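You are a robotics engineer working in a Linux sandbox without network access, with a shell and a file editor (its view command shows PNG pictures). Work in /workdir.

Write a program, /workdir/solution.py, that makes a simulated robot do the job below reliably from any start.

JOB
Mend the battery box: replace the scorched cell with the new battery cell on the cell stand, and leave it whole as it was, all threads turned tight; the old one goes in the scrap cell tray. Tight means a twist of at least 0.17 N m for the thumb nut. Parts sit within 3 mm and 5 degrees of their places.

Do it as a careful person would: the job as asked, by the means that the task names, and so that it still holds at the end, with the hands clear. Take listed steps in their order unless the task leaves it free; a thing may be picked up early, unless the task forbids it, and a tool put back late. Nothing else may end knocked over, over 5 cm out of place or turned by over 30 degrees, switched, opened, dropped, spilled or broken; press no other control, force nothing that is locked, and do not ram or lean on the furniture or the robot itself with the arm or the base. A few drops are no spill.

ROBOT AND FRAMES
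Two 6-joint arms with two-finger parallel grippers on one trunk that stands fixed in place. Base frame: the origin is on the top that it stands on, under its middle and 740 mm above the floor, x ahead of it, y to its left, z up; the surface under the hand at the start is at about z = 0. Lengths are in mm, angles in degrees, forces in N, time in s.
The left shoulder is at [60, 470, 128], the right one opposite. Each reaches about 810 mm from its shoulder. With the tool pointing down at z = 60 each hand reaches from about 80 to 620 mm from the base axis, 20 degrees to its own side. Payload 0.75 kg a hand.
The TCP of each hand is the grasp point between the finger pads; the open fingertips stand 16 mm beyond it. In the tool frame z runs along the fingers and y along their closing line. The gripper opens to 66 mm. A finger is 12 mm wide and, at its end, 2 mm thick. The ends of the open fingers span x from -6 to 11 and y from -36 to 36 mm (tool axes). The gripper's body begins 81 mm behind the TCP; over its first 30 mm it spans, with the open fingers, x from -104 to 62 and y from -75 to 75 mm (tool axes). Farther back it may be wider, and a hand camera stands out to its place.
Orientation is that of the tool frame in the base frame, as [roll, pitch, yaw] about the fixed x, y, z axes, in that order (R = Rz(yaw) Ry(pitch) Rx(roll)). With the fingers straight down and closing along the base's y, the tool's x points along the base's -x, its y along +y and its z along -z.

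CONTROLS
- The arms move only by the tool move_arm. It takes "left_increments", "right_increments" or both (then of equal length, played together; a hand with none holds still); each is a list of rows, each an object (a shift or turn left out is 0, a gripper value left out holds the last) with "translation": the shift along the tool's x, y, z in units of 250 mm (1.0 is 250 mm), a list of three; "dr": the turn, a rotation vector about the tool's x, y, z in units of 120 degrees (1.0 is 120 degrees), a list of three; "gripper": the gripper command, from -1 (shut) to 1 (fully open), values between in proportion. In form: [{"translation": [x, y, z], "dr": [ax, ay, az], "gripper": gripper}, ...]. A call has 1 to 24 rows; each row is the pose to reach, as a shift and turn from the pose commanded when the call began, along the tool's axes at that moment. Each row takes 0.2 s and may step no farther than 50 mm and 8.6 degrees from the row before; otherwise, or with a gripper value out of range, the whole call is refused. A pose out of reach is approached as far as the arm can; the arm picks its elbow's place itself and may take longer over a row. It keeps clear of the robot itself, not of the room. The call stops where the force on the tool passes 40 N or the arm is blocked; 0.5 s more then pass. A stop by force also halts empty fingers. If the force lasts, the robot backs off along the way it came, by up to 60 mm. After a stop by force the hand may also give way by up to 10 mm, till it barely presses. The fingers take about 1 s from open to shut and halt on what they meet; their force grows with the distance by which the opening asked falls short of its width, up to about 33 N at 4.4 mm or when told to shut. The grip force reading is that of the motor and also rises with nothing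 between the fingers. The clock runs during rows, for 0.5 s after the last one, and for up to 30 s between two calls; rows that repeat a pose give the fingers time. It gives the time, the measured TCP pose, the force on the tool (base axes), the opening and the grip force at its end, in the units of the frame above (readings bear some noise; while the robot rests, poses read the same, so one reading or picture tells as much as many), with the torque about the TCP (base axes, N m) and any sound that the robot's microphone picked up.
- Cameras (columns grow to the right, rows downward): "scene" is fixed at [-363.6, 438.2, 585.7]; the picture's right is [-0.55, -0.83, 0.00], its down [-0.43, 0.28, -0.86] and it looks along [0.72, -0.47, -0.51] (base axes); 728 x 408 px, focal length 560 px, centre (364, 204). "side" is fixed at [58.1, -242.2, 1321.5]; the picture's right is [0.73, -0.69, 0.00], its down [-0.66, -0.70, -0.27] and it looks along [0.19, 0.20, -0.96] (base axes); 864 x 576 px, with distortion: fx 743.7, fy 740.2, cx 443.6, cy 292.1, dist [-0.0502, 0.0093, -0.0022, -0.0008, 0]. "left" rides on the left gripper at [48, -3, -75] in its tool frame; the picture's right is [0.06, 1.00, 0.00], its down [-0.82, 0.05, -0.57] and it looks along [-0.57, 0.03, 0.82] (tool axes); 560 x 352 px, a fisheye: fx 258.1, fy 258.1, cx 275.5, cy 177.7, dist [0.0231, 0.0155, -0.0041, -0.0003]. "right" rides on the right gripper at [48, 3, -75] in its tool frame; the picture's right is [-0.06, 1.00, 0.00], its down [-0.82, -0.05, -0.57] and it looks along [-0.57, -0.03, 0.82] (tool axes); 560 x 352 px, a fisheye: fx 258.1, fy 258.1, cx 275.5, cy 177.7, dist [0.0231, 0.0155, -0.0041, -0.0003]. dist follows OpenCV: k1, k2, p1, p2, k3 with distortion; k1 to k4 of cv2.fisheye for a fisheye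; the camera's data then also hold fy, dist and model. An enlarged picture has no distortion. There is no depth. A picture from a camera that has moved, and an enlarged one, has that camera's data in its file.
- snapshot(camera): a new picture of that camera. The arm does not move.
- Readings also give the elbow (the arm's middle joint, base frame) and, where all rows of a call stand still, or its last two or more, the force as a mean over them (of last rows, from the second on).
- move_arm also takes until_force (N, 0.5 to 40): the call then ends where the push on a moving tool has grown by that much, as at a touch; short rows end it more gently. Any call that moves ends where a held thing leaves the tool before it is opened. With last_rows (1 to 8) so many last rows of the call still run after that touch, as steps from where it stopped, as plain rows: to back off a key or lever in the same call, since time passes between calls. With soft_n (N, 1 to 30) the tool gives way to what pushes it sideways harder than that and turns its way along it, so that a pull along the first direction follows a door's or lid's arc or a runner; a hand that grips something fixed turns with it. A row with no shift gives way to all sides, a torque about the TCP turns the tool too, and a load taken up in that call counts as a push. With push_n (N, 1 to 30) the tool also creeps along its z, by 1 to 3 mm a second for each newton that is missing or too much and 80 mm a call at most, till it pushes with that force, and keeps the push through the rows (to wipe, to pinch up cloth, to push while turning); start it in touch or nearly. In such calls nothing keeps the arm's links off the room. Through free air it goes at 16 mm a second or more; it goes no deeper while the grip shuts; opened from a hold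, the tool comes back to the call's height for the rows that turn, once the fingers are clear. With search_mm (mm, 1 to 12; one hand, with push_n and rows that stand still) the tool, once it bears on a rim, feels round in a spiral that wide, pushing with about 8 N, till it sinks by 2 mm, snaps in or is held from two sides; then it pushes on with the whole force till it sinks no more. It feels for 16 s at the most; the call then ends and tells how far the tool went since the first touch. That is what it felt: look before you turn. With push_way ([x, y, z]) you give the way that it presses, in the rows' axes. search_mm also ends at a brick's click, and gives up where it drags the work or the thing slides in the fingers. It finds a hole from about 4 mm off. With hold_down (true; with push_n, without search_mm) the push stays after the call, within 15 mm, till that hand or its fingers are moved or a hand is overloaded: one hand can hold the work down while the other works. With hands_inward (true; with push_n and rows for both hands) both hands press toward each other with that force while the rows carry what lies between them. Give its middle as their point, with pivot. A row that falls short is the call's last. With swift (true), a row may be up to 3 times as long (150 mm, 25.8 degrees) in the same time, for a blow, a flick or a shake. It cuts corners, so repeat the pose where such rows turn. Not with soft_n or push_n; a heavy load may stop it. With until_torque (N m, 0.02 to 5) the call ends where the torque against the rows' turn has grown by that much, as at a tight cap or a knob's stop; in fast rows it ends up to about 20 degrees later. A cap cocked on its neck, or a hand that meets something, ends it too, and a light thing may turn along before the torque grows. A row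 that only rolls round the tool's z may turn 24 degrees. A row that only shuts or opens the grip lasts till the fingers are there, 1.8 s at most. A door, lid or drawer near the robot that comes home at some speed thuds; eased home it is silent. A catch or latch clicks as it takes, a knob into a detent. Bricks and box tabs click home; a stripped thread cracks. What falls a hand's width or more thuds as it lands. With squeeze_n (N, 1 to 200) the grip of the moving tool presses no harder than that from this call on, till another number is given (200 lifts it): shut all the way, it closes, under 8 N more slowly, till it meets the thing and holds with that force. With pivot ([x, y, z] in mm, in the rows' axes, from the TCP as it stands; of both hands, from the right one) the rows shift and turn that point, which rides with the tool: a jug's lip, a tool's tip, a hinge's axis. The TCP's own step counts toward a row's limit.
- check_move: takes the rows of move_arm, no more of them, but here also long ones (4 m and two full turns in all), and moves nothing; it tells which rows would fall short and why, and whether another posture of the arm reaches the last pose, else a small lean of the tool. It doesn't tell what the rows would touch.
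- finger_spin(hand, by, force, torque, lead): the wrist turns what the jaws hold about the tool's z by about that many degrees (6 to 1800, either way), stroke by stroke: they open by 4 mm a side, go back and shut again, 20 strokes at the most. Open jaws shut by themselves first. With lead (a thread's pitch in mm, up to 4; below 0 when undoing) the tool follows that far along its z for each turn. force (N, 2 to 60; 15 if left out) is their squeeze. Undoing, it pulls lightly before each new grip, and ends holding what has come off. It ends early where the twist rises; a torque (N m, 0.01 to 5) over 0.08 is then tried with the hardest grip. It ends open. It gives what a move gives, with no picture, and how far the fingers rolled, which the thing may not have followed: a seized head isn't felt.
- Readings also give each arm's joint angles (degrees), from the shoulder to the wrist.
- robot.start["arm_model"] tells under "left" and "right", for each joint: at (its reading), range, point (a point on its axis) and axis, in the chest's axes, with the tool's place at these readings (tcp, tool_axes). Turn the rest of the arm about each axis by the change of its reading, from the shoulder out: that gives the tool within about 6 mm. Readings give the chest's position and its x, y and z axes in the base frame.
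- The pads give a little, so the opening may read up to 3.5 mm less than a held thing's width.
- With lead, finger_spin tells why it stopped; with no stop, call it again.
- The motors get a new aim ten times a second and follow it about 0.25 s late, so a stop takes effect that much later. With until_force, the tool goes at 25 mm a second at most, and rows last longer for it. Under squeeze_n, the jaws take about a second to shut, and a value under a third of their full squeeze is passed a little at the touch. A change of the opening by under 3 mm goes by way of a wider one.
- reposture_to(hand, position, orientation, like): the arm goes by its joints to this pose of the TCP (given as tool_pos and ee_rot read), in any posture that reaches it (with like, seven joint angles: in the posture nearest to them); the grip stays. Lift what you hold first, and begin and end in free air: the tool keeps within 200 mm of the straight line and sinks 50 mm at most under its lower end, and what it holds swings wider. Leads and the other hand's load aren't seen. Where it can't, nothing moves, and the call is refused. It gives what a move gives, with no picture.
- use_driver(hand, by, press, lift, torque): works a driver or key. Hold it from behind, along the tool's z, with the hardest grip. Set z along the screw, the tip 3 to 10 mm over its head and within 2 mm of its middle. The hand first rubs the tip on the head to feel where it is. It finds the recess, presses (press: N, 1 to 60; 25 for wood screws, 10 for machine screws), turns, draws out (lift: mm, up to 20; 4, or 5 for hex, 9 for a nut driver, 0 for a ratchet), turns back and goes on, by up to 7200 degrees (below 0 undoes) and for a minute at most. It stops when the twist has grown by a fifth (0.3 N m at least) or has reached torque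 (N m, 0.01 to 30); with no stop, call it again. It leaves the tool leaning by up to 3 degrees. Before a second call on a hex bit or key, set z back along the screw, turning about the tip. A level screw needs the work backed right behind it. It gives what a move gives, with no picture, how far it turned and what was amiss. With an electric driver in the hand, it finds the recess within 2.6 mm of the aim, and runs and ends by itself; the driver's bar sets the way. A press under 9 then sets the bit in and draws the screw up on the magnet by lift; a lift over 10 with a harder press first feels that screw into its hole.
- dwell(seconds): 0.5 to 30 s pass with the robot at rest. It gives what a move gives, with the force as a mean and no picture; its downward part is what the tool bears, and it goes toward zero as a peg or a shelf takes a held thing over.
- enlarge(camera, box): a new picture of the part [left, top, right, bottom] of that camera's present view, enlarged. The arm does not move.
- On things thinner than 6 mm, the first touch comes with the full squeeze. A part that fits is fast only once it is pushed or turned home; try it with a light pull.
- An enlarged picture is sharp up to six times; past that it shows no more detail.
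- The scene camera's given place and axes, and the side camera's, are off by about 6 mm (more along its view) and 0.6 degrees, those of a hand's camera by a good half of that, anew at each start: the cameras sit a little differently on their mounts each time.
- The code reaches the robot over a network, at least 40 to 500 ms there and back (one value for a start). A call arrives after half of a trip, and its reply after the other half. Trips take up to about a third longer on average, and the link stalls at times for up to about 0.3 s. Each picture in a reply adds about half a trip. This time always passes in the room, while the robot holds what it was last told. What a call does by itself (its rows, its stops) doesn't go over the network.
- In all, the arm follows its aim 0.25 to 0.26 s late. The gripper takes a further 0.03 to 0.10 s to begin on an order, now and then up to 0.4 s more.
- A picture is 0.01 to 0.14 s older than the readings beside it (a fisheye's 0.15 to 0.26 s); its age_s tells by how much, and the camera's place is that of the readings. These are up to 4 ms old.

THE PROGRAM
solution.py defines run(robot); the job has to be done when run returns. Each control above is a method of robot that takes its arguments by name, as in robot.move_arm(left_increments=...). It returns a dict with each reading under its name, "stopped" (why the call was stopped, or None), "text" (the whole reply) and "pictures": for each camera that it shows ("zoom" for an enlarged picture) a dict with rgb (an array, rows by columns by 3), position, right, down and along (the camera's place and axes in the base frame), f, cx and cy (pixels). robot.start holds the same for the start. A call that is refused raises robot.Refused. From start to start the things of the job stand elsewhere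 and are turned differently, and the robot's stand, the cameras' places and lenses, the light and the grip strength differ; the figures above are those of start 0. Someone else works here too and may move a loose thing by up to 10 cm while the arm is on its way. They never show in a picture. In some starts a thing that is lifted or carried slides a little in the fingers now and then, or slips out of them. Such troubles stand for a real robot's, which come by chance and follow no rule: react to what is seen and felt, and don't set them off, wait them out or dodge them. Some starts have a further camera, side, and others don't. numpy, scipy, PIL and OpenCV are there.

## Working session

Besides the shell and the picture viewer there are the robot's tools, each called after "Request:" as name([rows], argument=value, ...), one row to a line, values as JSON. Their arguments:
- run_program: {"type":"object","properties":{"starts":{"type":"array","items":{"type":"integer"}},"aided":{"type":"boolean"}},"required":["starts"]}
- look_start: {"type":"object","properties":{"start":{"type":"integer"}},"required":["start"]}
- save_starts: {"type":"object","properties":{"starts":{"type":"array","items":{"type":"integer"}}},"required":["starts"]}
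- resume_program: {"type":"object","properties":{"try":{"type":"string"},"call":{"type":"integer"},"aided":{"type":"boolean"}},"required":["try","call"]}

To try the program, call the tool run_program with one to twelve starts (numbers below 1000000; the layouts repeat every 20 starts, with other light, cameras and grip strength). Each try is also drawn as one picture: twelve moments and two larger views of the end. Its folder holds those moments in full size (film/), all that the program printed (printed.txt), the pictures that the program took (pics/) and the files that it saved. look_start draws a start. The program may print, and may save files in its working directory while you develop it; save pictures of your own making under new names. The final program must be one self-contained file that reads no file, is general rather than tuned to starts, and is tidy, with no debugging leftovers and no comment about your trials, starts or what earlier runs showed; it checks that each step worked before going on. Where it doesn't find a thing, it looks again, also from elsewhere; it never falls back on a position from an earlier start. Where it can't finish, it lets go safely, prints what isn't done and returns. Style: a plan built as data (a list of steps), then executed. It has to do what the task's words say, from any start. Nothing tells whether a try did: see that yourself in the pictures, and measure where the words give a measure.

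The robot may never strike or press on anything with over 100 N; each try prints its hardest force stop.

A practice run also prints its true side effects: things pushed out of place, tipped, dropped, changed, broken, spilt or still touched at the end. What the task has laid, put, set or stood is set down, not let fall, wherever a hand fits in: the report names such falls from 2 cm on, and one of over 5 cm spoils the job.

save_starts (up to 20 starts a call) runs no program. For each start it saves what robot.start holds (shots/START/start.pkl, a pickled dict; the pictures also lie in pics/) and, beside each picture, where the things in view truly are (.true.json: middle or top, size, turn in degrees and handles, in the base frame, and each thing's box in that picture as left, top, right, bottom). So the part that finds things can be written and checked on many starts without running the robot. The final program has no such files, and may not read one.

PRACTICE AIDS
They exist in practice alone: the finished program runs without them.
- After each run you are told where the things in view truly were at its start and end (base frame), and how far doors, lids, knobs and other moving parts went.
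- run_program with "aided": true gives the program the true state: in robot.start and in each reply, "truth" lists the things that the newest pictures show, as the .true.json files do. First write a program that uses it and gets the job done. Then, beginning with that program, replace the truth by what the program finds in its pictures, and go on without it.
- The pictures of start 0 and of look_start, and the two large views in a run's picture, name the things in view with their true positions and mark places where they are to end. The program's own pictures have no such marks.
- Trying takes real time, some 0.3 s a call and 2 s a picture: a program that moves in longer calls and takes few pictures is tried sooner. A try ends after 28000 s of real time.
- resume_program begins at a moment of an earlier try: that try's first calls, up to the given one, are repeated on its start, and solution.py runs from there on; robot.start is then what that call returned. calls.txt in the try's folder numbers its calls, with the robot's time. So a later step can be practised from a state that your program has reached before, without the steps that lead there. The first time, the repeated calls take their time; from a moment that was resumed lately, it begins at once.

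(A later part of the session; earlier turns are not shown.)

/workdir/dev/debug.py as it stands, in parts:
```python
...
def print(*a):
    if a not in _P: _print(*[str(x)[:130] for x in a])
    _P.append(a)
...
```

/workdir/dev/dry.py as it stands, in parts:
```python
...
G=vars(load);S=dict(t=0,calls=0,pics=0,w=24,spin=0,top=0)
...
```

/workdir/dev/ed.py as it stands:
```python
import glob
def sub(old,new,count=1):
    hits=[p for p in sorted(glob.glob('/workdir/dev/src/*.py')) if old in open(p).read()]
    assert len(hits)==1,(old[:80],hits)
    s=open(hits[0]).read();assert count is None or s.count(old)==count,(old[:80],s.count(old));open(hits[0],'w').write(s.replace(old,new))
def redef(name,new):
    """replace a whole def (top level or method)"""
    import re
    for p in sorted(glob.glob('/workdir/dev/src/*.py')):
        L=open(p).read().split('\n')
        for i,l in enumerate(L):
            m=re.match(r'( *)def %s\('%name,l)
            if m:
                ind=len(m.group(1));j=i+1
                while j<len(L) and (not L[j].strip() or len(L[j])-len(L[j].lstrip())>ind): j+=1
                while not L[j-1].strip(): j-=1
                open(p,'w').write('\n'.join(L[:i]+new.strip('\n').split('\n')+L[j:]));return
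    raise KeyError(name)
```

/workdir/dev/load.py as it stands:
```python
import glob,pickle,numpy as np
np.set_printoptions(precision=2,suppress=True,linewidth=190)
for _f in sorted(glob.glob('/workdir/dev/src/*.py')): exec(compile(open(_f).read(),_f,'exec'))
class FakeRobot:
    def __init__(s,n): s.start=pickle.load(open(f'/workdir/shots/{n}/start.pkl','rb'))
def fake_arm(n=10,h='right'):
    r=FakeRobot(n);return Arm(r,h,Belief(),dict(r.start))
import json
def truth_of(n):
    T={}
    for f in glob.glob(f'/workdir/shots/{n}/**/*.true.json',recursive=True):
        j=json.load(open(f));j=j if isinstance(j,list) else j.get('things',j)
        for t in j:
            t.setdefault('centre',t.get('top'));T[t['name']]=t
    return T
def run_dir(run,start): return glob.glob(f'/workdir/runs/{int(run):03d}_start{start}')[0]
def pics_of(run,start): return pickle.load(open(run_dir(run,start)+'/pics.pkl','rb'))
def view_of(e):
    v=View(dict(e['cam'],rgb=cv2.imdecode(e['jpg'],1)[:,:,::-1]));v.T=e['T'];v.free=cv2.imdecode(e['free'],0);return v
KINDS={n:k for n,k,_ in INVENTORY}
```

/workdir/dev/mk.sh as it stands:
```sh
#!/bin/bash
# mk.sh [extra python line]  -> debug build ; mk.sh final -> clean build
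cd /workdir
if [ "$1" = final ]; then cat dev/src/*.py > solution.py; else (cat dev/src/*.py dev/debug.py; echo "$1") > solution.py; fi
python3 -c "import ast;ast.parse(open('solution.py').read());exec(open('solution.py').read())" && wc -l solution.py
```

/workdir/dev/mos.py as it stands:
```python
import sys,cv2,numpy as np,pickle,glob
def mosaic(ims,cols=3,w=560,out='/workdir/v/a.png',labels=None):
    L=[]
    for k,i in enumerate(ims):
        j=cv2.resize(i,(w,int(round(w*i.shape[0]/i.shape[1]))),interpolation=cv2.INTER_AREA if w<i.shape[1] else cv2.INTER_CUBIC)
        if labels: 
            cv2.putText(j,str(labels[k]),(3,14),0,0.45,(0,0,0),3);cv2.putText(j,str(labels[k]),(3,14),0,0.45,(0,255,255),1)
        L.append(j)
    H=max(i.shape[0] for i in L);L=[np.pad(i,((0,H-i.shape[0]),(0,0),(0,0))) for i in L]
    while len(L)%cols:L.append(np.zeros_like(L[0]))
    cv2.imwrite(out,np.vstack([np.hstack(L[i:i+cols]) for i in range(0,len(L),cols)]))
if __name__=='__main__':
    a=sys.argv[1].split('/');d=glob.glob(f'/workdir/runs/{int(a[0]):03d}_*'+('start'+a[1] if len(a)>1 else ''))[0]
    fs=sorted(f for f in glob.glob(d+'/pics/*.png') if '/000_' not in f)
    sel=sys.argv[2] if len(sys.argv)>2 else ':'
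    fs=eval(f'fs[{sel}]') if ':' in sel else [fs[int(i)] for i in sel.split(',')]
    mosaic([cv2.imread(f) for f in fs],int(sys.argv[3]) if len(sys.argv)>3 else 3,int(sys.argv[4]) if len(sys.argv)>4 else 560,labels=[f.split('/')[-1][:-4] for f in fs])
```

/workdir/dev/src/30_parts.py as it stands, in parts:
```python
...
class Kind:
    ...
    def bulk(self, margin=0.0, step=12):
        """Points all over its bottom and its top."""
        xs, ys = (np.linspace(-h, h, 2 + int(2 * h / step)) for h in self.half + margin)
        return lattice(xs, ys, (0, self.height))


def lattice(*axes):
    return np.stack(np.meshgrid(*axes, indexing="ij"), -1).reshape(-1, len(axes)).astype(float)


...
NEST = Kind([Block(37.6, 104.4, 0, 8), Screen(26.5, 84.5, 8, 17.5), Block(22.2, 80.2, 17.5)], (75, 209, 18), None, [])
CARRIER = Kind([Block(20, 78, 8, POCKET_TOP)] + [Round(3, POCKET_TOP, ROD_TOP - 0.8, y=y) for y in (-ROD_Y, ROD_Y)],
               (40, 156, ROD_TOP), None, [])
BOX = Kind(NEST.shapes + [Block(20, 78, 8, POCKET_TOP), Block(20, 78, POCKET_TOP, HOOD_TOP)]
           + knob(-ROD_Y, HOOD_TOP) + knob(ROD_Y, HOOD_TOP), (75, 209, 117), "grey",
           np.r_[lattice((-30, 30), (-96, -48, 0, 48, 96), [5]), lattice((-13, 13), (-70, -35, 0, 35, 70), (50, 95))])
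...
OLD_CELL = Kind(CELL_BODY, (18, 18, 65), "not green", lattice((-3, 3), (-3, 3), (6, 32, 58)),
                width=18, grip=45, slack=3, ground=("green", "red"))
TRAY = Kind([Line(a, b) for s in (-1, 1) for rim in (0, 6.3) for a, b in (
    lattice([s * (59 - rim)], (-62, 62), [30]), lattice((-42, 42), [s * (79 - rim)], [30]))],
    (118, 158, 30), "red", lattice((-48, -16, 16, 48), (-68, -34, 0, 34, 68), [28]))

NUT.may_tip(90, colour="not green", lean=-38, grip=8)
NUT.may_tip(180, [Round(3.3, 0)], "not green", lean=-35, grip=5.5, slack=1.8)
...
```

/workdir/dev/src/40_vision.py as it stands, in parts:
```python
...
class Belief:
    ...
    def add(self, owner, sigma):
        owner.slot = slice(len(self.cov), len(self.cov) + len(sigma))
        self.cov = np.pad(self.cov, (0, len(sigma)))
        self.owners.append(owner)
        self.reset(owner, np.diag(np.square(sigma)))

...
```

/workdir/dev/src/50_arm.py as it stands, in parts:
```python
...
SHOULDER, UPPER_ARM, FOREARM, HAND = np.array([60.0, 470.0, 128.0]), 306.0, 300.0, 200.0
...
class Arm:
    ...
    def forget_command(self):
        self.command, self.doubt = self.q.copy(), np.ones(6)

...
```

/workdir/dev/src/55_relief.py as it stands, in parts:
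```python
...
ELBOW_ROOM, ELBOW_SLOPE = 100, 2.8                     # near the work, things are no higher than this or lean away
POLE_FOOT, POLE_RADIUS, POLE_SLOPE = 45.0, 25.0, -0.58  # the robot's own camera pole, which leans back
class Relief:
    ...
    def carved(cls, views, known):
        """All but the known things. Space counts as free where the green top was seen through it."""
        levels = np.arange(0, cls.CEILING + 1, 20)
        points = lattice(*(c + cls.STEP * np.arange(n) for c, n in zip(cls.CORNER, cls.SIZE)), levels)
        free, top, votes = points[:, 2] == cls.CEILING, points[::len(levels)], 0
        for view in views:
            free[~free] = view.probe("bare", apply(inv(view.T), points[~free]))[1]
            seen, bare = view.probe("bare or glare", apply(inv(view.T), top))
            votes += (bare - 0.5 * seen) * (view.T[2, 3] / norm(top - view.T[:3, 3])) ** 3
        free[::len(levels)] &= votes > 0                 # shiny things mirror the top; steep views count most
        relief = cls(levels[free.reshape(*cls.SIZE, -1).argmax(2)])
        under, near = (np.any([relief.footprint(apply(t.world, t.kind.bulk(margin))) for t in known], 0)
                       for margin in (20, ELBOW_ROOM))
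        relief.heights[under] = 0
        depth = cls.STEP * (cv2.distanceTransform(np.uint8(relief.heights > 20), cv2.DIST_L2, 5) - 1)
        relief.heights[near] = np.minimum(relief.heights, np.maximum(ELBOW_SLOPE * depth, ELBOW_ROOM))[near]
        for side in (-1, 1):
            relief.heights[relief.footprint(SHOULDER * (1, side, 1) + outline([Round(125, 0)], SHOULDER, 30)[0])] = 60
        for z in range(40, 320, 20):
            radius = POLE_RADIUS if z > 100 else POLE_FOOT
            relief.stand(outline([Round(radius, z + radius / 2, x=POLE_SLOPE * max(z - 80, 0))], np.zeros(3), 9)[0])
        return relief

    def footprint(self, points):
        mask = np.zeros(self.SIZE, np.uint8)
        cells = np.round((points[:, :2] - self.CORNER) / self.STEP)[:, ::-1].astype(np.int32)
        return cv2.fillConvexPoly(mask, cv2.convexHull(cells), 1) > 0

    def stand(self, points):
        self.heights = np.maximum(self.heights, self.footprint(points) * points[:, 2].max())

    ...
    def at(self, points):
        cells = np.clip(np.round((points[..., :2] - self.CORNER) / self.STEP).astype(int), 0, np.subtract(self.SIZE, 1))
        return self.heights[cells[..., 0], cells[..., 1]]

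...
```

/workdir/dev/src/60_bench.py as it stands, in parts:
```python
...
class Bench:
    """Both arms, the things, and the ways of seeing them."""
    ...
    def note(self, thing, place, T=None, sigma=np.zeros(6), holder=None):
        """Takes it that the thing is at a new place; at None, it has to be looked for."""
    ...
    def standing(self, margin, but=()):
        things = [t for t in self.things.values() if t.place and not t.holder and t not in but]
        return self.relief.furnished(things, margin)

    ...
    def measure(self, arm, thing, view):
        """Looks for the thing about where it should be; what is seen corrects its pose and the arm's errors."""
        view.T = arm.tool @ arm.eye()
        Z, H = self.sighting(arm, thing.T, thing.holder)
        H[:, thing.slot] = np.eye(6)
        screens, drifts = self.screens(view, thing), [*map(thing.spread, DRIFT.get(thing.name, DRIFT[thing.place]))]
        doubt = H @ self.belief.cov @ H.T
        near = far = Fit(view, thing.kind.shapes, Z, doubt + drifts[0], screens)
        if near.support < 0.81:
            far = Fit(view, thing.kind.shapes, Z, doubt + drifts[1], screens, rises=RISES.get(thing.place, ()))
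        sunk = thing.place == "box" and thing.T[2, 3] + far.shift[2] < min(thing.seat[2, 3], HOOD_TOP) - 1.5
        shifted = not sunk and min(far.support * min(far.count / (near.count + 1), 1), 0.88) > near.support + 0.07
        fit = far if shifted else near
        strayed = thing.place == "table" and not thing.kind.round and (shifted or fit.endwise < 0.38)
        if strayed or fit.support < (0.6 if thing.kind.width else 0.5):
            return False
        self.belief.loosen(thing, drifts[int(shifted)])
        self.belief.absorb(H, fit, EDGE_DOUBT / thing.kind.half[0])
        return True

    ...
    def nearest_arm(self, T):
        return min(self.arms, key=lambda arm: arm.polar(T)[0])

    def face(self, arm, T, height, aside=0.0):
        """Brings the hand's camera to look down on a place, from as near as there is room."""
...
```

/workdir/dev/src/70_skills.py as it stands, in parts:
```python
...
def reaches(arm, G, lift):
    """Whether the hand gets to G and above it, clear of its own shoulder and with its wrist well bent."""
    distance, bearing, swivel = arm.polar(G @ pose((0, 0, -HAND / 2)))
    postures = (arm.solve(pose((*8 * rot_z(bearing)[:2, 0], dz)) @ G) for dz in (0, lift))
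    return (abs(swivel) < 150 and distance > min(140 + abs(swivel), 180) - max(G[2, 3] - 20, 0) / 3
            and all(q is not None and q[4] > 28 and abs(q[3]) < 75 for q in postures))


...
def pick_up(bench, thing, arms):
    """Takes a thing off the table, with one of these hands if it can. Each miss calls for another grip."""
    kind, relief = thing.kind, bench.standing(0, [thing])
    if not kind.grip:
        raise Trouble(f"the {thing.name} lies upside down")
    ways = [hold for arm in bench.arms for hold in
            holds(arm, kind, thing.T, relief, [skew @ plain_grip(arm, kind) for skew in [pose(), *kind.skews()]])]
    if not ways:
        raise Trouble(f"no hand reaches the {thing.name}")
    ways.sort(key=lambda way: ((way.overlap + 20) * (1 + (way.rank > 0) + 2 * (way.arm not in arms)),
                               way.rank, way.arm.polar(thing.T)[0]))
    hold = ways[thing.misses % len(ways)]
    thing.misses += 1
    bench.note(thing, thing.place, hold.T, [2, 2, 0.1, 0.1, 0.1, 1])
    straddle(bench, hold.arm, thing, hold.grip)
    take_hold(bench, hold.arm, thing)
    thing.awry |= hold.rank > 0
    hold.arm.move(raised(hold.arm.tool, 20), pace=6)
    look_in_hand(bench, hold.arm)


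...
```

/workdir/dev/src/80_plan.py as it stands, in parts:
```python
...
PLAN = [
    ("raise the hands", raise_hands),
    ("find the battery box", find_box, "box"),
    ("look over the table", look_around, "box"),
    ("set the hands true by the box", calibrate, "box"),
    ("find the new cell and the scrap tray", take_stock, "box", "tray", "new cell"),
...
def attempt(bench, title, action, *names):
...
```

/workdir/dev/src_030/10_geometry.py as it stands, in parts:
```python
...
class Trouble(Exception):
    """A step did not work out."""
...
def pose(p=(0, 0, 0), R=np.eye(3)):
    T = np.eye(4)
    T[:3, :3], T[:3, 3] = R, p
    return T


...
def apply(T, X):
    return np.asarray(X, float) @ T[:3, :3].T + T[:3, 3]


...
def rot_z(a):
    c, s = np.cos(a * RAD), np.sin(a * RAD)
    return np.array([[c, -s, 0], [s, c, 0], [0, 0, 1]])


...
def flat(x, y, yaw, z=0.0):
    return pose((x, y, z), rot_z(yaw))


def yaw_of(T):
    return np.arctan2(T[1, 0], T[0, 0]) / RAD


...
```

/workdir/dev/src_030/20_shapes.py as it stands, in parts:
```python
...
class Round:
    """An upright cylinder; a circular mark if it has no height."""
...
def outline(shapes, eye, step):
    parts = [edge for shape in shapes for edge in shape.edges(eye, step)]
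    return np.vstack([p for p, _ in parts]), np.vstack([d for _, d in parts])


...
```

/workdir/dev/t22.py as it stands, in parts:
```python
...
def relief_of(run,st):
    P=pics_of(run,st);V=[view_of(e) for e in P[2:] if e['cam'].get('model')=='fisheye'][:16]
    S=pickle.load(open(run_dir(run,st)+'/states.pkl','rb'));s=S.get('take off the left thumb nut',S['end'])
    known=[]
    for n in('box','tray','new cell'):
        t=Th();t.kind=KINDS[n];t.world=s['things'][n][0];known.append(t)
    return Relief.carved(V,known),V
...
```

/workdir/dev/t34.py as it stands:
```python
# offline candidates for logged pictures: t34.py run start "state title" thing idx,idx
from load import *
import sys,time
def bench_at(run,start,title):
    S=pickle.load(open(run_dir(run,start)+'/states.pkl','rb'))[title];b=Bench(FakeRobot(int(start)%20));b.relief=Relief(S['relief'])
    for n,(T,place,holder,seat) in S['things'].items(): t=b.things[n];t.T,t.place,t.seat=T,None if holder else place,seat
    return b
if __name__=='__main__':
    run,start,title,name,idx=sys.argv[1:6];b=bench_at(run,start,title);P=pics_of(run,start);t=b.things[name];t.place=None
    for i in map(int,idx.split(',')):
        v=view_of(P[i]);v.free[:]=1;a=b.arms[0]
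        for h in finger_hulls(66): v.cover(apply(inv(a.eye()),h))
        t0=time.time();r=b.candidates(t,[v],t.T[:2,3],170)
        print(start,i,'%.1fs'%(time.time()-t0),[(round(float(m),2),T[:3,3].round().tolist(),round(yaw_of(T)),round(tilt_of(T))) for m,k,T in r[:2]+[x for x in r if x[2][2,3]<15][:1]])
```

```bash
cd /workdir/dev; cat > /tmp/e.py <<'E'
from ed import *
sub("fit.support < (0.6 if thing.kind.width else 0.5)","fit.support < (0.5 if thing.kind in FAINT else 0.6)")
sub('''lattice((-48, -16, 16, 48), (-68, -34, 0, 34, 68), [28]))
''','''lattice((-48, -16, 16, 48), (-68, -34, 0, 34, 68), [28]))
FAINT = NEST, CARRIER, BOX, OLD_CELL, TRAY       # many of their edges may not show
''')
E
PYTHONPATH=. python3 /tmp/e.py; cat > dry2.py <<'E'
# dry runs on recorded maps and arm errors, with random displacements: dry2.py seed count p
import dry
from dry import *
from t34 import bench_at
import warnings;warnings.simplefilter('ignore')
rng=np.random.default_rng(int(sys.argv[1]));PM=float(sys.argv[3]);dirs=[d for d in sorted(glob.glob('/workdir/runs/03[0-9]_start*')) if '509' not in d]
rng0=np.random.default_rng(0);rng0.shuffle(dirs);dirs=dirs[int(sys.argv[1])%2::2]
ex=Bench.expect;MOVED=[]
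def expect(b,a,t):
    if t.place=='table' and t.kind is not TRAY and sys._getframe(1).f_code.co_name=='straddle' and t.name not in S['seen']:
        S['seen'].add(t.name)
        if rng.random()<PM:
            R=b.standing(10,[t])
            for _ in range(30):
                ang=rng.uniform(0,360);T=pose(rng.uniform(40,100)*rot_z(ang)[:,0])@t.T@flat(0,0,rng.uniform(-25,25))
                if R.at(apply(T,t.kind.bulk())).max()==0: t.T=T;b.note(t,None);MOVED.append((t.name,*T[:2,3].round().astype(int).tolist(),round(yaw_of(T))));raise Trouble('moved')
    return ex(b,a,t)
def find(b,t):
    a=b.nearest_arm(t.T);b.face(a,t.T,200);b.face(a,t.T,70+t.kind.height+t.kind.half[1]);b.note(t,'table',t.T)
Bench.expect=expect;Bench.find=find
OUT=[]
G['print']=dry.print=lambda *a: OUT.append(' '.join(map(str,a))) if 'moved' not in str(a[0]) and not('high' in a[0] and a[2]<200) else 0
for d in (dirs*5)[:int(sys.argv[2])]:
    run,st=int(d.split('/')[-1][:3]),int(d[-3:]);ti='take off the left thumb nut';b=bench_at(run,st,ti);b.robot.Refused=Refused;b.relief=relief_of(run,st)[0];Z=pickle.load(open(d+'/states.pkl','rb'))[ti]
    S.update(t=0,calls=0,pics=0,spin=0,top=0,ways=[],len=0,seen=set());OUT.clear();MOVED.clear()
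    for a,z in zip(b.arms,Z['arms']): a.errors[:]=z[0];a.q=z[2].copy();a.forget_command()
    try: ok=all(attempt(b,*step) for step in PLAN[5:])
    except Exception: ok=False;traceback.print_exc()
    print(run,st,ok,len(MOVED),*dict.fromkeys(OUT),MOVED if OUT else '',flush=True)
E
export OMP_NUM_THREADS=1 OPENBLAS_NUM_THREADS=1; (timeout 1500 python3 dry2.py 0 18 0.4 > /tmp/d0.txt 2>&1 &) ; timeout 1500 python3 dry2.py 1 17 0.4 > /tmp/d1.txt 2>&1; sleep 45; cat /tmp/d0.txt /tmp/d1.txt | cut -c1-330
```

```text
Still running in the background as job /tmp/bash_jobs.1000/fd8bcec631b5 (pid 10221).
```

```bash
cat /tmp/d0.txt /tmp/d1.txt | awk 'NF>4' | cut -c1-330; cat /tmp/d0.txt /tmp/d1.txt | grep -c True
```

```text
31 419 False 2 screw down the left thumb nut: the left hand does not reach [292.   2. 158.] [('board', 378, -274, -20), ('hood', -7, -155, -19)]
31 410 True 3 put back the spacer: the left hand does not reach [ 73. -68. 270.] [('scorched cell', 139, 84, 47), ('spacer', -143, -133, -34), ('bar', 393, -462, -5)]
30 209 False 1 put in the new cell: the left hand does not reach [391.  52. 233.] put in the new cell: the left hand does not reach [386.  52. 252.] put in the new cell: the left hand does not reach [396.  50. 244.] put in the new cell: the left hand does not reach [376.  70. 311.] put in the new cell: the left hand does not rea
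30 305 False 2   high spacer 295 [346. -35.] [ 301. -537.] put back the spacer: the right hand does not reach [348. -63. 265.] [('scorched cell', 96, 10, 7), ('spacer', 331, -44, -17)]
32 501 True 3   high left nut 213 [334. 131.] [262.  -2.] [('scorched cell', 90, -23, 20), ('right nut', 285, -240, -22), ('left nut', 362, 121, -2)]
32
```

```bash
cd /workdir/dev; grep -h '^30 209' /tmp/d?.txt | rev | cut -c1-60 | rev; cat > /tmp/e.py <<'E'
from ed import *
sub('''        under, near = (np.any([relief.footprint(apply(t.world, t.kind.bulk(margin))) for t in known], 0)
                       for margin in (20, ELBOW_ROOM))
        relief.heights[under] = 0
        depth = cls.STEP * (cv2.distanceTransform(np.uint8(relief.heights > 20), cv2.DIST_L2, 5) - 1)
        relief.heights[near] = np.minimum(relief.heights, np.maximum(ELBOW_SLOPE * depth, ELBOW_ROOM))[near]
        for side in (-1, 1):
            relief.heights[relief.footprint(SHOULDER * (1, side, 1) + outline([Round(125, 0)], SHOULDER, 30)[0])] = 60
        for z in range(40, 320, 20):
            radius = POLE_RADIUS if z > 100 else POLE_FOOT
            relief.stand(outline([Round(radius, z + radius / 2, x=POLE_SLOPE * max(z - 80, 0))], np.zeros(3), 9)[0])
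        return relief
''','''        relief.heights[relief.around(known, 20)] = 0
        relief.make_room(known)
        return relief

    def make_room(self, things):
        """Takes what is hidden near these things to be low or to lean away, but for the robot's own parts."""
        near = self.around(things, ELBOW_ROOM)
        depth = self.STEP * (cv2.distanceTransform(np.uint8(self.heights > 20), cv2.DIST_L2, 5) - 1)
        self.heights[near] = np.minimum(self.heights, np.maximum(ELBOW_SLOPE * depth, ELBOW_ROOM))[near]
        for side in (-1, 1):
            self.heights[self.footprint(SHOULDER * (1, side, 1) + outline([Round(125, 0)], SHOULDER, 30)[0])] = 60
        for z in range(40, 320, 20):
            radius = POLE_RADIUS if z > 100 else POLE_FOOT
            self.stand(outline([Round(radius, z + radius / 2, x=POLE_SLOPE * max(z - 80, 0))], np.zeros(3), 9)[0])

    def around(self, things, margin):
        return np.any([self.footprint(apply(thing.world, thing.kind.bulk(margin))) for thing in things], 0)
''')
sub('''    hold = ways[thing.misses % len(ways)]
    thing.misses += 1
''','''    hold = ways[thing.misses % len(ways)]
    if hold.overlap or hold.rank or thing.misses:
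        bench.relief.make_room([thing])
    thing.misses += 1
''')
E
PYTHONPATH=. python3 /tmp/e.py; python3 - <<'E'
s=open('dry2.py').read()
s=s.replace("        if rng.random()<PM:","        if t.name in FORCE: t.T=flat(*FORCE[t.name]);b.note(t,None);raise Trouble('moved')\n        if rng.random()<PM:")
s=s.replace("for d in (dirs*5)[:int(sys.argv[2])]:\n","CASES=[(run_dir(*x.split(':')[0].split('/')),{x.split(':')[1]:eval(x.split(':')[2])}) for x in sys.argv[4:]]\nfor d,FORCE in CASES or [(d,{}) for d in (dirs*5)[:int(sys.argv[2])]]:\n")
s=s.replace("if '509' not in d]","if '509' not in d and '031_start419' not in d]")
open('dry2.py','w').write(s)
E
M=$(grep -h '^30 209' /tmp/d?.txt | sed -E "s/.*'new cell', (.*)\)\]/\1/"); export OMP_NUM_THREADS=1; python3 dry2.py 0 0 0 "30/209:new cell:$M" "32/501:left nut:362,121,-2" | cut -c1-300 & python3 dry2.py 0 0 0 "30/305:spacer:331,-44,-17" "31/410:spacer:-143,-133,-34" | cut -c1-300; wait
```

```text
30 305 True 0 
31 410 True 0 put back the spacer: the left hand does not reach [ 72. -67. 270.] []
30 209 True 0 
32 501 True 0 bash: rev: command not found
bash: rev: command not found
```

```bash
cd /workdir/dev; cat > /tmp/e.py <<'E'
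from ed import *
sub('''clear of its own shoulder and with its wrist well bent."""''','''clear of its shoulder and the pole, and with its wrist well bent."""''')
sub('''- max(G[2, 3] - 20, 0) / 3
            and all(''','''- max(G[2, 3] - 20, 0) / 3
            and (G[0, 3] > 0 or arm.side * G[1, 3] < 0)
            and all(''')
E
PYTHONPATH=. python3 /tmp/e.py; ./mk.sh ""; rm -rf src_033; cp -r src src_033; export OMP_NUM_THREADS=1 OPENBLAS_NUM_THREADS=1; (setsid nohup nice -n 19 sh -c 'timeout 2700 python3 dry2.py 2 46 0.5 > /tmp/d0.txt' >/dev/null 2>&1 &); (setsid nohup nice -n 19 sh -c 'timeout 2700 python3 dry2.py 3 46 0.5 > /tmp/d1.txt' >/dev/null 2>&1 &)
```

```text
1900 solution.py
```

Request:
run_program(starts=[509,504,600,603,606,607,608,610,611,613,615,616], aided=true)

```text
start 509: the program ran to its end; ended at 1798 s after 983 calls; force stops 0; side effects: none; picture: runs/033_start509/film.png
truly, at the start (base frame, mm): battery cell middle [335.0, -53.0, 33.0], turned 150.0 degrees; battery hood middle [210.0, -90.0, 63.0], turned -90.0 degrees; thumb nut middle [210.0, -24.0, 109.0], turned -90.0 degrees; thumb nut middle [210.0, -156.0, 109.0], turned -90.0 degrees; scrap cell tray top [190.0, 240.0, 3.0], turned -90.0 degrees; cell stand middle [150.0, -330.0, 9.0], turned -90.0 degrees; cell carrier middle [210.0, -90.0, 60.0], turned -90.0 degrees; battery box leaflet middle [506.0, -58.0, 133.0], turned -96.0 degrees; scrap cell tray middle [190.0, 240.0, 15.0], turned -90.0 degrees; fan yoke middle [355.0, 845.0, 56.0], turned -90.0 degrees
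truly, at the end (base frame, mm): battery cell middle [210.0, -113.0, 45.0], turned -176.0 degrees; battery hood middle [209.0, -91.0, 63.0], turned -90.0 degrees; thumb nut middle [211.0, -24.0, 109.0], turned -18.0 degrees; thumb nut middle [209.0, -156.0, 109.0], turned -80.0 degrees; scorched cell middle [190.0, 239.0, 37.0], turned -30.0 degrees; scrap cell tray top [190.0, 240.0, 3.0], turned -90.0 degrees; cell stand middle [150.0, -330.0, 9.0], turned -90.0 degrees; scrap cell tray middle [190.0, 240.0, 15.0], turned -90.0 degrees
put on the right thumb nut: the right nut is not seen where it should be
Done: the cell is replaced, the box closed and both nuts are tight.
t 1797.3 calls 983 pics 159

start 504: the program ran to its end; ended at 1612 s after 988 calls; force stops 0; side effects: none; picture: runs/033_start504/film.png
truly, at the start (base frame, mm): battery cell middle [227.0, -236.0, 33.0], turned -121.0 degrees; battery hood middle [160.0, -90.0, 63.0], turned -90.0 degrees; thumb nut middle [160.0, -24.0, 109.0], turned -90.0 degrees; thumb nut middle [160.0, -156.0, 109.0], turned -90.0 degrees; scrap cell tray top [140.0, 240.0, 3.0], turned -90.0 degrees; battery box leaflet middle [382.0, -170.0, 133.0], turned -91.0 degrees; cell stand middle [100.0, -330.0, 9.0], turned -90.0 degrees; cell carrier middle [160.0, -90.0, 60.0], turned -90.0 degrees; scrap cell tray middle [140.0, 240.0, 15.0], turned -90.0 degrees; fan yoke middle [305.0, 845.0, 56.0], turned -90.0 degrees
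truly, at the end (base frame, mm): battery cell middle [160.0, -112.0, 45.0], turned 162.0 degrees; battery hood middle [160.0, -89.0, 63.0], turned -90.0 degrees; thumb nut middle [161.0, -24.0, 109.0], turned -13.0 degrees; thumb nut middle [160.0, -156.0, 109.0], turned -15.0 degrees; scorched cell middle [140.0, 240.0, 37.0], turned -70.0 degrees; scrap cell tray top [140.0, 240.0, 3.0], turned -90.0 degrees; cell stand middle [100.0, -330.0, 9.0], turned -90.0 degrees; battery box leaflet middle [382.0, -170.0, 133.0], turned -91.0 degrees; scrap cell tray middle [140.0, 240.0, 15.0], turned -90.0 degrees
Done: the cell is replaced, the box closed and both nuts are tight.
t 1612.2 calls 988 pics 153

start 600: the program ran to its end; ended at 1755 s after 986 calls; force stops 0; side effects: none; picture: runs/033_start600/film.png
truly, at the start (base frame, mm): battery cell middle [142.0, -82.0, 33.0], turned 170.0 degrees; battery hood middle [310.0, -40.0, 63.0], turned -90.0 degrees; thumb nut middle [310.0, 26.0, 109.0], turned -90.0 degrees; thumb nut middle [310.0, -106.0, 109.0], turned -90.0 degrees; scrap cell tray top [290.0, 290.0, 3.0], turned -90.0 degrees; cell carrier middle [310.0, -40.0, 60.0], turned -90.0 degrees; cell stand middle [250.0, -280.0, 9.0], turned -90.0 degrees; scrap cell tray middle [290.0, 290.0, 15.0], turned -90.0 degrees; battery box leaflet middle [546.0, -71.0, 133.0], turned -71.0 degrees; steel weight middle [35.0, 160.0, 10.0], turned -92.0 degrees
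truly, at the end (base frame, mm): battery cell middle [310.0, -63.0, 45.0], turned -170.0 degrees; battery hood middle [311.0, -39.0, 63.0], turned -90.0 degrees; thumb nut middle [310.0, 26.0, 109.0], turned -35.0 degrees; thumb nut middle [310.0, -106.0, 109.0], turned 159.0 degrees; scorched cell middle [289.0, 291.0, 37.0], turned -81.0 degrees; scrap cell tray top [290.0, 290.0, 3.0], turned -90.0 degrees; scrap cell tray middle [290.0, 290.0, 15.0], turned -90.0 degrees; cell stand middle [250.0, -280.0, 9.0], turned -90.0 degrees
Done: the cell is replaced, the box closed and both nuts are tight.
t 1754.5 calls 986 pics 159

start 603: the program ran to its end; ended at 1622 s after 985 calls; force stops 0; side effects: none; picture: runs/033_start603/film.png
truly, at the start (base frame, mm): battery cell middle [268.0, -173.0, 33.0], turned 84.0 degrees; battery hood middle [210.0, -40.0, 63.0], turned -90.0 degrees; thumb nut middle [210.0, 26.0, 109.0], turned -90.0 degrees; thumb nut middle [210.0, -106.0, 109.0], turned -90.0 degrees; scrap cell tray top [190.0, 290.0, 3.0], turned -90.0 degrees; battery box leaflet middle [447.0, 42.0, 133.0], turned -73.0 degrees; cell carrier middle [210.0, -40.0, 60.0], turned -90.0 degrees; cell stand middle [150.0, -280.0, 9.0], turned -90.0 degrees; scrap cell tray middle [190.0, 290.0, 15.0], turned -90.0 degrees; steel weight middle [-65.0, 160.0, 10.0], turned -92.0 degrees
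truly, at the end (base frame, mm): battery cell middle [210.0, -63.0, 45.0], turned 122.0 degrees; battery hood middle [210.0, -39.0, 63.0], turned -90.0 degrees; thumb nut middle [211.0, 26.0, 109.0], turned -22.0 degrees; thumb nut middle [209.0, -106.0, 109.0], turned 167.0 degrees; scorched cell middle [190.0, 289.0, 37.0], turned -131.0 degrees; scrap cell tray top [190.0, 290.0, 3.0], turned -90.0 degrees; scrap cell tray middle [190.0, 290.0, 15.0], turned -90.0 degrees; cell stand middle [150.0, -280.0, 9.0], turned -90.0 degrees
Done: the cell is replaced, the box closed and both nuts are tight.
t 1621.5 calls 985 pics 154

start 606: the program ran to its end; ended at 1521 s after 965 calls; force stops 0; side effects: none; picture: runs/033_start606/film.png
truly, at the start (base frame, mm): battery cell middle [219.0, -232.0, 33.0], turned 147.0 degrees; battery hood middle [210.0, -90.0, 63.0], turned -90.0 degrees; thumb nut middle [210.0, -24.0, 109.0], turned -90.0 degrees; thumb nut middle [210.0, -156.0, 109.0], turned -90.0 degrees; scrap cell tray top [190.0, 240.0, 3.0], turned -90.0 degrees; battery box leaflet middle [502.0, 18.0, 133.0], turned -96.0 degrees; cell carrier middle [210.0, -90.0, 60.0], turned -90.0 degrees; cell stand middle [150.0, -330.0, 9.0], turned -90.0 degrees; scrap cell tray middle [190.0, 240.0, 15.0], turned -90.0 degrees
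truly, at the end (base frame, mm): battery cell middle [210.0, -113.0, 45.0], turned -177.0 degrees; battery hood middle [210.0, -90.0, 63.0], turned -90.0 degrees; thumb nut middle [210.0, -24.0, 109.0], turned 11.0 degrees; thumb nut middle [209.0, -156.0, 109.0], turned -174.0 degrees; scorched cell middle [190.0, 240.0, 37.0], turned -50.0 degrees; scrap cell tray top [190.0, 240.0, 3.0], turned -90.0 degrees; cell stand middle [150.0, -330.0, 9.0], turned -90.0 degrees; scrap cell tray middle [190.0, 240.0, 15.0], turned -90.0 degrees
Done: the cell is replaced, the box closed and both nuts are tight.
t 1520.8 calls 965 pics 155

start 607: the program ran to its end; ended at 1669 s after 991 calls; force stops 0; side effects: none; picture: runs/033_start607/film.png
truly, at the start (base frame, mm): battery cell middle [53.0, -131.0, 33.0], turned 78.0 degrees; battery hood middle [160.0, -90.0, 63.0], turned -90.0 degrees; thumb nut middle [160.0, -24.0, 109.0], turned -90.0 degrees; thumb nut middle [160.0, -156.0, 109.0], turned -90.0 degrees; scrap cell tray top [140.0, 240.0, 3.0], turned -90.0 degrees; battery box leaflet middle [360.0, -179.0, 133.0], turned -74.0 degrees; cell stand middle [100.0, -330.0, 9.0], turned -90.0 degrees; cell carrier middle [160.0, -90.0, 60.0], turned -90.0 degrees; scrap cell tray middle [140.0, 240.0, 15.0], turned -90.0 degrees; fan yoke middle [305.0, 845.0, 56.0], turned -90.0 degrees
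truly, at the end (base frame, mm): battery cell middle [160.0, -112.0, 45.0], turned 78.0 degrees; battery hood middle [160.0, -89.0, 63.0], turned -90.0 degrees; thumb nut middle [161.0, -24.0, 109.0], turned -17.0 degrees; thumb nut middle [160.0, -156.0, 109.0], turned 106.0 degrees; scorched cell middle [139.0, 240.0, 37.0], turned -82.0 degrees; scrap cell tray top [140.0, 240.0, 3.0], turned -90.0 degrees; battery box leaflet middle [360.0, -179.0, 133.0], turned -74.0 degrees; cell stand middle [100.0, -330.0, 9.0], turned -90.0 degrees; scrap cell tray middle [140.0, 240.0, 15.0], turned -90.0 degrees
Done: the cell is replaced, the box closed and both nuts are tight.
t 1669.4 calls 991 pics 154

start 608: the program ran to its end; ended at 1526 s after 973 calls; force stops 0; side effects: none; picture: runs/033_start608/film.png
truly, at the start (base frame, mm): battery cell middle [233.0, -103.0, 33.0], turned 39.0 degrees; battery hood middle [110.0, -40.0, 63.0], turned -90.0 degrees; thumb nut middle [110.0, 26.0, 109.0], turned -90.0 degrees; thumb nut middle [110.0, -106.0, 109.0], turned -90.0 degrees; scrap cell tray top [90.0, 290.0, 3.0], turned -90.0 degrees; battery box leaflet middle [373.0, -171.0, 133.0], turned -92.0 degrees; cell carrier middle [110.0, -40.0, 60.0], turned -90.0 degrees; scrap cell tray middle [90.0, 290.0, 15.0], turned -90.0 degrees
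truly, at the end (base frame, mm): battery cell middle [109.0, -64.0, 45.0], turned -34.0 degrees; battery hood middle [110.0, -41.0, 63.0], turned -90.0 degrees; thumb nut middle [111.0, 26.0, 109.0], turned -21.0 degrees; thumb nut middle [109.0, -106.0, 109.0], turned -17.0 degrees; scorched cell middle [90.0, 289.0, 37.0], turned -90.0 degrees; scrap cell tray top [90.0, 290.0, 3.0], turned -90.0 degrees; battery box leaflet middle [373.0, -171.0, 133.0], turned -92.0 degrees; scrap cell tray middle [90.0, 290.0, 15.0], turned -90.0 degrees; cell stand middle [50.0, -280.0, 9.0], turned -90.0 degrees
put back the hood: the hood is not seen where it should be
Done: the cell is replaced, the box closed and both nuts are tight.
t 1526.0 calls 973 pics 155

start 610: the program ran to its end; ended at 1635 s after 961 calls; force stops 0; side effects: none; picture: runs/033_start610/film.png
truly, at the start (base frame, mm): battery cell middle [155.0, -224.0, 33.0], turned 30.0 degrees; battery hood middle [210.0, -40.0, 63.0], turned -90.0 degrees; thumb nut middle [210.0, 26.0, 109.0], turned -90.0 degrees; thumb nut middle [210.0, -106.0, 109.0], turned -90.0 degrees; scrap cell tray top [190.0, 290.0, 3.0], turned -90.0 degrees; battery box leaflet middle [477.0, -81.0, 133.0], turned -92.0 degrees; cell carrier middle [210.0, -40.0, 60.0], turned -90.0 degrees; cell stand middle [150.0, -280.0, 9.0], turned -90.0 degrees; scrap cell tray middle [190.0, 290.0, 15.0], turned -90.0 degrees
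truly, at the end (base frame, mm): battery cell middle [209.0, -63.0, 45.0], turned 52.0 degrees; battery hood middle [209.0, -41.0, 63.0], turned -90.0 degrees; thumb nut middle [211.0, 26.0, 109.0], turned -115.0 degrees; thumb nut middle [209.0, -106.0, 109.0], turned -12.0 degrees; scorched cell middle [190.0, 291.0, 37.0], turned -130.0 degrees; scrap cell tray top [190.0, 290.0, 3.0], turned -90.0 degrees; scrap cell tray middle [190.0, 290.0, 15.0], turned -90.0 degrees; cell stand middle [150.0, -280.0, 9.0], turned -90.0 degrees
Done: the cell is replaced, the box closed and both nuts are tight.
t 1635.2 calls 961 pics 153

start 611: the program ran to its end; ended at 1595 s after 975 calls; force stops 0; side effects: none; picture: runs/033_start611/film.png
truly, at the start (base frame, mm): battery cell middle [78.0, -137.0, 33.0], turned -86.0 degrees; battery hood middle [210.0, -90.0, 63.0], turned -90.0 degrees; thumb nut middle [210.0, -24.0, 109.0], turned -90.0 degrees; thumb nut middle [210.0, -156.0, 109.0], turned -90.0 degrees; scrap cell tray top [190.0, 240.0, 3.0], turned -90.0 degrees; battery box leaflet middle [395.0, -146.0, 133.0], turned -85.0 degrees; cell carrier middle [210.0, -90.0, 60.0], turned -90.0 degrees; scrap cell tray middle [190.0, 240.0, 15.0], turned -90.0 degrees; cell stand middle [150.0, -330.0, 9.0], turned -90.0 degrees; steel weight middle [-65.0, 110.0, 10.0], turned -92.0 degrees
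truly, at the end (base frame, mm): battery hood middle [210.0, -90.0, 63.0], turned -90.0 degrees; thumb nut middle [211.0, -24.0, 109.0], turned -16.0 degrees; thumb nut middle [209.0, -156.0, 109.0], turned -18.0 degrees; scorched cell middle [191.0, 240.0, 37.0], turned -50.0 degrees; scrap cell tray top [190.0, 240.0, 3.0], turned -90.0 degrees; cell stand middle [150.0, -330.0, 9.0], turned -90.0 degrees; scrap cell tray middle [190.0, 240.0, 15.0], turned -90.0 degrees; battery box leaflet middle [395.0, -146.0, 133.0], turned -85.0 degrees
Done: the cell is replaced, the box closed and both nuts are tight.
t 1594.7 calls 975 pics 153

start 613: the program ran to its end; ended at 1599 s after 891 calls; force stops 0; side effects: none; picture: runs/033_start613/film.png
truly, at the start (base frame, mm): battery cell middle [88.0, -163.0, 33.0], turned 5.0 degrees; battery hood middle [210.0, -90.0, 63.0], turned -90.0 degrees; thumb nut middle [210.0, -24.0, 109.0], turned -90.0 degrees; thumb nut middle [210.0, -156.0, 109.0], turned -90.0 degrees; scrap cell tray top [190.0, 240.0, 3.0], turned -90.0 degrees; battery box leaflet middle [448.0, -5.0, 133.0], turned -103.0 degrees; cell carrier middle [210.0, -90.0, 60.0], turned -90.0 degrees; scrap cell tray middle [190.0, 240.0, 15.0], turned -90.0 degrees; cell stand middle [150.0, -330.0, 9.0], turned -90.0 degrees; steel weight middle [-65.0, 110.0, 10.0], turned -92.0 degrees
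truly, at the end (base frame, mm): battery cell middle [210.0, -113.0, 45.0], turned 6.0 degrees; battery hood middle [210.0, -90.0, 63.0], turned -90.0 degrees; thumb nut middle [86.0, -112.0, 8.0], turned -6.0 degrees; thumb nut middle [210.0, -156.0, 109.0], turned 5.0 degrees; scorched cell middle [190.0, 240.0, 37.0], turned -90.0 degrees; scrap cell tray top [190.0, 240.0, 3.0], turned -90.0 degrees; cell stand middle [150.0, -330.0, 9.0], turned -90.0 degrees; scrap cell tray middle [190.0, 240.0, 15.0], turned -90.0 degrees
put on the left thumb nut: the carrier is not seen in its nest
Not done: put on the left thumb nut; screw down the left thumb nut; tighten the left thumb nut; tighten the right thumb nut
t 1598.8 calls 891 pics 155

start 615: the program ran to its end; ended at 1686 s after 976 calls; force stops 0; side effects: none; picture: runs/033_start615/film.png
truly, at the start (base frame, mm): battery cell middle [133.0, -38.0, 33.0], turned -88.0 degrees; battery hood middle [310.0, -40.0, 63.0], turned -90.0 degrees; thumb nut middle [310.0, 26.0, 109.0], turned -90.0 degrees; thumb nut middle [310.0, -106.0, 109.0], turned -90.0 degrees; scrap cell tray top [290.0, 290.0, 3.0], turned -90.0 degrees; cell carrier middle [310.0, -40.0, 60.0], turned -90.0 degrees; cell stand middle [250.0, -280.0, 9.0], turned -90.0 degrees; scrap cell tray middle [290.0, 290.0, 15.0], turned -90.0 degrees; battery box leaflet middle [548.0, -35.0, 133.0], turned -74.0 degrees; steel weight middle [35.0, 160.0, 10.0], turned -92.0 degrees
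truly, at the end (base frame, mm): battery cell middle [310.0, -63.0, 45.0], turned -70.0 degrees; battery hood middle [310.0, -41.0, 63.0], turned -90.0 degrees; thumb nut middle [310.0, 26.0, 109.0], turned -16.0 degrees; thumb nut middle [309.0, -106.0, 109.0], turned -29.0 degrees; scorched cell middle [289.0, 290.0, 37.0], turned -66.0 degrees; scrap cell tray top [290.0, 290.0, 3.0], turned -90.0 degrees; scrap cell tray middle [290.0, 290.0, 15.0], turned -90.0 degrees; cell stand middle [250.0, -280.0, 9.0], turned -90.0 degrees
put on the right thumb nut: the carrier is not seen in its nest
Done: the cell is replaced, the box closed and both nuts are tight.
t 1685.8 calls 976 pics 157

start 616: the program ran to its end; ended at 1603 s after 987 calls; force stops 0; side effects: none; picture: runs/033_start616/film.png
truly, at the start (base frame, mm): battery cell middle [57.0, -166.0, 33.0], turned 122.0 degrees; battery hood middle [210.0, -90.0, 63.0], turned -90.0 degrees; thumb nut middle [210.0, -24.0, 109.0], turned -90.0 degrees; thumb nut middle [210.0, -156.0, 109.0], turned -90.0 degrees; scrap cell tray top [190.0, 240.0, 3.0], turned -90.0 degrees; battery box leaflet middle [430.0, -155.0, 133.0], turned -107.0 degrees; cell carrier middle [210.0, -90.0, 60.0], turned -90.0 degrees; cell stand middle [150.0, -330.0, 9.0], turned -90.0 degrees; scrap cell tray middle [190.0, 240.0, 15.0], turned -90.0 degrees; steel weight middle [-65.0, 110.0, 10.0], turned -92.0 degrees
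truly, at the end (base frame, mm): battery cell middle [210.0, -113.0, 45.0], turned 115.0 degrees; battery hood middle [210.0, -90.0, 63.0], turned -90.0 degrees; thumb nut middle [211.0, -24.0, 109.0], turned -20.0 degrees; thumb nut middle [210.0, -156.0, 109.0], turned -21.0 degrees; scorched cell middle [191.0, 239.0, 37.0], turned -50.0 degrees; scrap cell tray top [190.0, 240.0, 3.0], turned -90.0 degrees; cell stand middle [150.0, -330.0, 9.0], turned -90.0 degrees; scrap cell tray middle [190.0, 240.0, 15.0], turned -90.0 degrees; battery box leaflet middle [430.0, -155.0, 133.0], turned -107.0 degrees
Done: the cell is replaced, the box closed and both nuts are tight.
t 1602.6 calls 987 pics 156
```

```bash
cd /workdir/dev; grep 'new cell box' ../runs/033_start611/log.txt | cut -c1-190 | tr -s ' '; grep -h -B1 'carrier box FAIL' ../runs/033_start61[35]/log.txt | grep -v '^--' | tr -s ' ' | cut -c1-180 | sed -n '1,6p;13,14p'; cat /tmp/d0.txt /tmp/d1.txt | awk 'NF>4' | cut -c1-300; cat /tmp/d0.txt /tmp/d1.txt | grep -c True
cat > t45.py <<'E'
from load import *
from mos import mosaic
import sys
ims=[];lab=[]
for a in sys.argv[1:]:
    r,ii=a.split(':');P=pics_of(*r.split('/'))
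    for i in map(int,ii.split(',')):
        e=P[i];f=e['fits'][-1].astype(float);c=np.median(f,0).astype(int);im=cv2.imdecode(e['jpg'],1)[c[1]-25:c[1]+25,c[0]-25:c[0]+25];im=cv2.resize(im,None,fx=6,fy=6,interpolation=cv2.INTER_CUBIC)
        for p in f: cv2.circle(im,tuple(((p-c+25.5)*6).astype(int).tolist()),1,(0,0,255),-1)
        ims.append(im);lab.append(r+':%d'%i)
mosaic(ims,4,300,labels=lab)
E
A=$(for s in 613 615; do echo 33/$s:$(grep 'carrier box FAIL' ../runs/033_start$s/log.txt | head -2 | sed -E 's/.* p([0-9]+) .*/\1/' | paste -sd,); done); python3 t45.py $A 32/517:153 32/419:145 32/501:142 31/419:143 32/505:142
```

```text
 892.9 c531 p93 r new cell box ok 0.97 n197 [-0.6 0.4 0.1 -0.1 -0.1 -0. ] at [ 200.9 -114.8 12. ] tilt 0.3 TRUE [ 209. -114. 45.] tilt 0 yaw -76.0 d [-0.3 -0.3 -0.5]
1527.1 c846 p142 r hood box ok 0.74/0.91 n102 [ 0.4 -3. 9.5 0.5 0.4 -0. ] at [213.7 -92.5 33.2] tilt 0.5 TRUE [210. -90. 63.] tilt 0 yaw -90.0 d [ 1.8 -2.9 8.7]
1527.1 c846 p142 r carrier box FAIL 0.00/0.00 n0 [0. 0. 0. 0. 0. 0.] at [213.5 -89.5 0.1] tilt 0.1 TRUE [210. -90. 60.] tilt 0 yaw -90.0 d [ 1.2 0.5 -0.4]
1532.2 c851 p144 r hood box ok 0.88 n123 [-2.2 -0.3 1.8 0. -0.4 0. ] at [211.7 -92.8 34.2] tilt 0.4 TRUE [210. -90. 63.] tilt 0 yaw -90.0 d [-0.5 -3.2 9.7]
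1532.2 c851 p144 r carrier box FAIL 0.00/0.00 n0 [0. 0. 0. 0. 0. 0.] at [213.5 -89.5 0.1] tilt 0.1 TRUE [210. -90. 60.] tilt 0 yaw -90.0 d [ 1.2 0.5 -0.4]
1537.1 c856 p146 r hood box ok 0.90 n111 [ 1.1 -0.4 1.2 0. 0.4 -0. ] at [212.7 -93.2 34.8] tilt 0.5 TRUE [210. -90. 63.] tilt 0 yaw -90.0 d [ 0.8 -3.6 10.3]
1537.1 c856 p146 r carrier box FAIL 0.00/0.00 n0 [0. 0. 0. 0. 0. 0.] at [213.5 -89.5 0.1] tilt 0.1 TRUE [210. -90. 60.] tilt 0 yaw -90.0 d [ 1.2 0.5 -0.4]
1240.7 c757 p133 r hood box ok 0.93 n272 [-0.2 -0. 0.2 -0. 0.2 -0. ] at [312.4 -41.6 23.9] tilt 0.4 TRUE [309. -41. 63.] tilt 0 yaw -90.0 d [ 0.8 0.6 -0.6]
1240.7 c757 p133 r carrier box FAIL 0.49/0.57 n49 [-0.1 -1.4 0.1 0. -0. -0.1] at [312.7 -41.4 -0.1] tilt 0.2 TRUE [309. -41. 60.] tilt 0 yaw -90.0 d [ 1. 0.7 -0.6]
31 419 False 2 screw down the left thumb nut: the left hand does not reach [292.   2. 158.] [('board', 378, -274, -20), ('hood', -7, -155, -19)]
31 410 True 3 put back the spacer: the left hand does not reach [ 73. -68. 270.] [('scorched cell', 139, 84, 47), ('spacer', -143, -133, -34), ('bar', 393, -462, -5)]
30 209 False 1 put in the new cell: the left hand does not reach [391.  52. 233.] put in the new cell: the left hand does not reach [386.  52. 252.] put in the new cell: the left hand does not reach [396.  50. 244.] put in the new cell: the left hand does not reach [376.  70. 311.] put in the new ce
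30 305 False 2   high spacer 295 [346. -35.] [ 301. -537.] put back the spacer: the right hand does not reach [348. -63. 265.] [('scorched cell', 96, 10, 7), ('spacer', 331, -44, -17)]
32 501 True 3   high left nut 213 [334. 131.] [262.  -2.] [('scorched cell', 90, -23, 20), ('right nut', 285, -240, -22), ('left nut', 362, 121, -2)]
32
numpy/_core/fromnumeric.py:3860: RuntimeWarning: Mean of empty slice.
  return _methods._mean(a, axis=axis, dtype=dtype,
numpy/_core/_methods.py:136: RuntimeWarning: invalid value encountered in divide
  ret = um.true_divide(
/workdir/dev/t45.py:8: RuntimeWarning: invalid value encountered in cast
  e=P[i];f=e['fits'][-1].astype(float);c=np.median(f,0).astype(int);im=cv2.imdecode(e['jpg'],1)[c[1]-25:c[1]+25,c[0]-25:c[0]+25];im=cv2.resize(im,None,fx=6,fy=6,interpolation=cv2.INTER_CUBIC)
/workdir/dev/t45.py:8: RuntimeWarning: overflow encountered in scalar subtract
  e=P[i];f=e['fits'][-1].astype(float);c=np.median(f,0).astype(int);im=cv2.imdecode(e['jpg'],1)[c[1]-25:c[1]+25,c[0]-25:c[0]+25];im=cv2.resize(im,None,fx=6,fy=6,interpolation=cv2.INTER_CUBIC)
Traceback (most recent call last):
  File "/workdir/dev/t45.py", line 8, in <module>
    e=P[i];f=e['fits'][-1].astype(float);c=np.median(f,0).astype(int);im=cv2.imdecode(e['jpg'],1)[c[1]-25:c[1]+25,c[0]-25:c[0]+25];im=cv2.resize(im,None,fx=6,fy=6,interpolation=cv2.INTER_CUBIC)
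                                                                                                                                      ~~~~~~~~~~^^^^^^^^^^^^^^^^^^^^^^^^^^^^^^^^^^^^^^^^^^^^^^^^^
cv2.error: OpenCV(4.12.0) /io/opencv/modules/imgproc/src/resize.cpp:4208: error: (-215:Assertion failed) !ssize.empty() in function 'resize'
```

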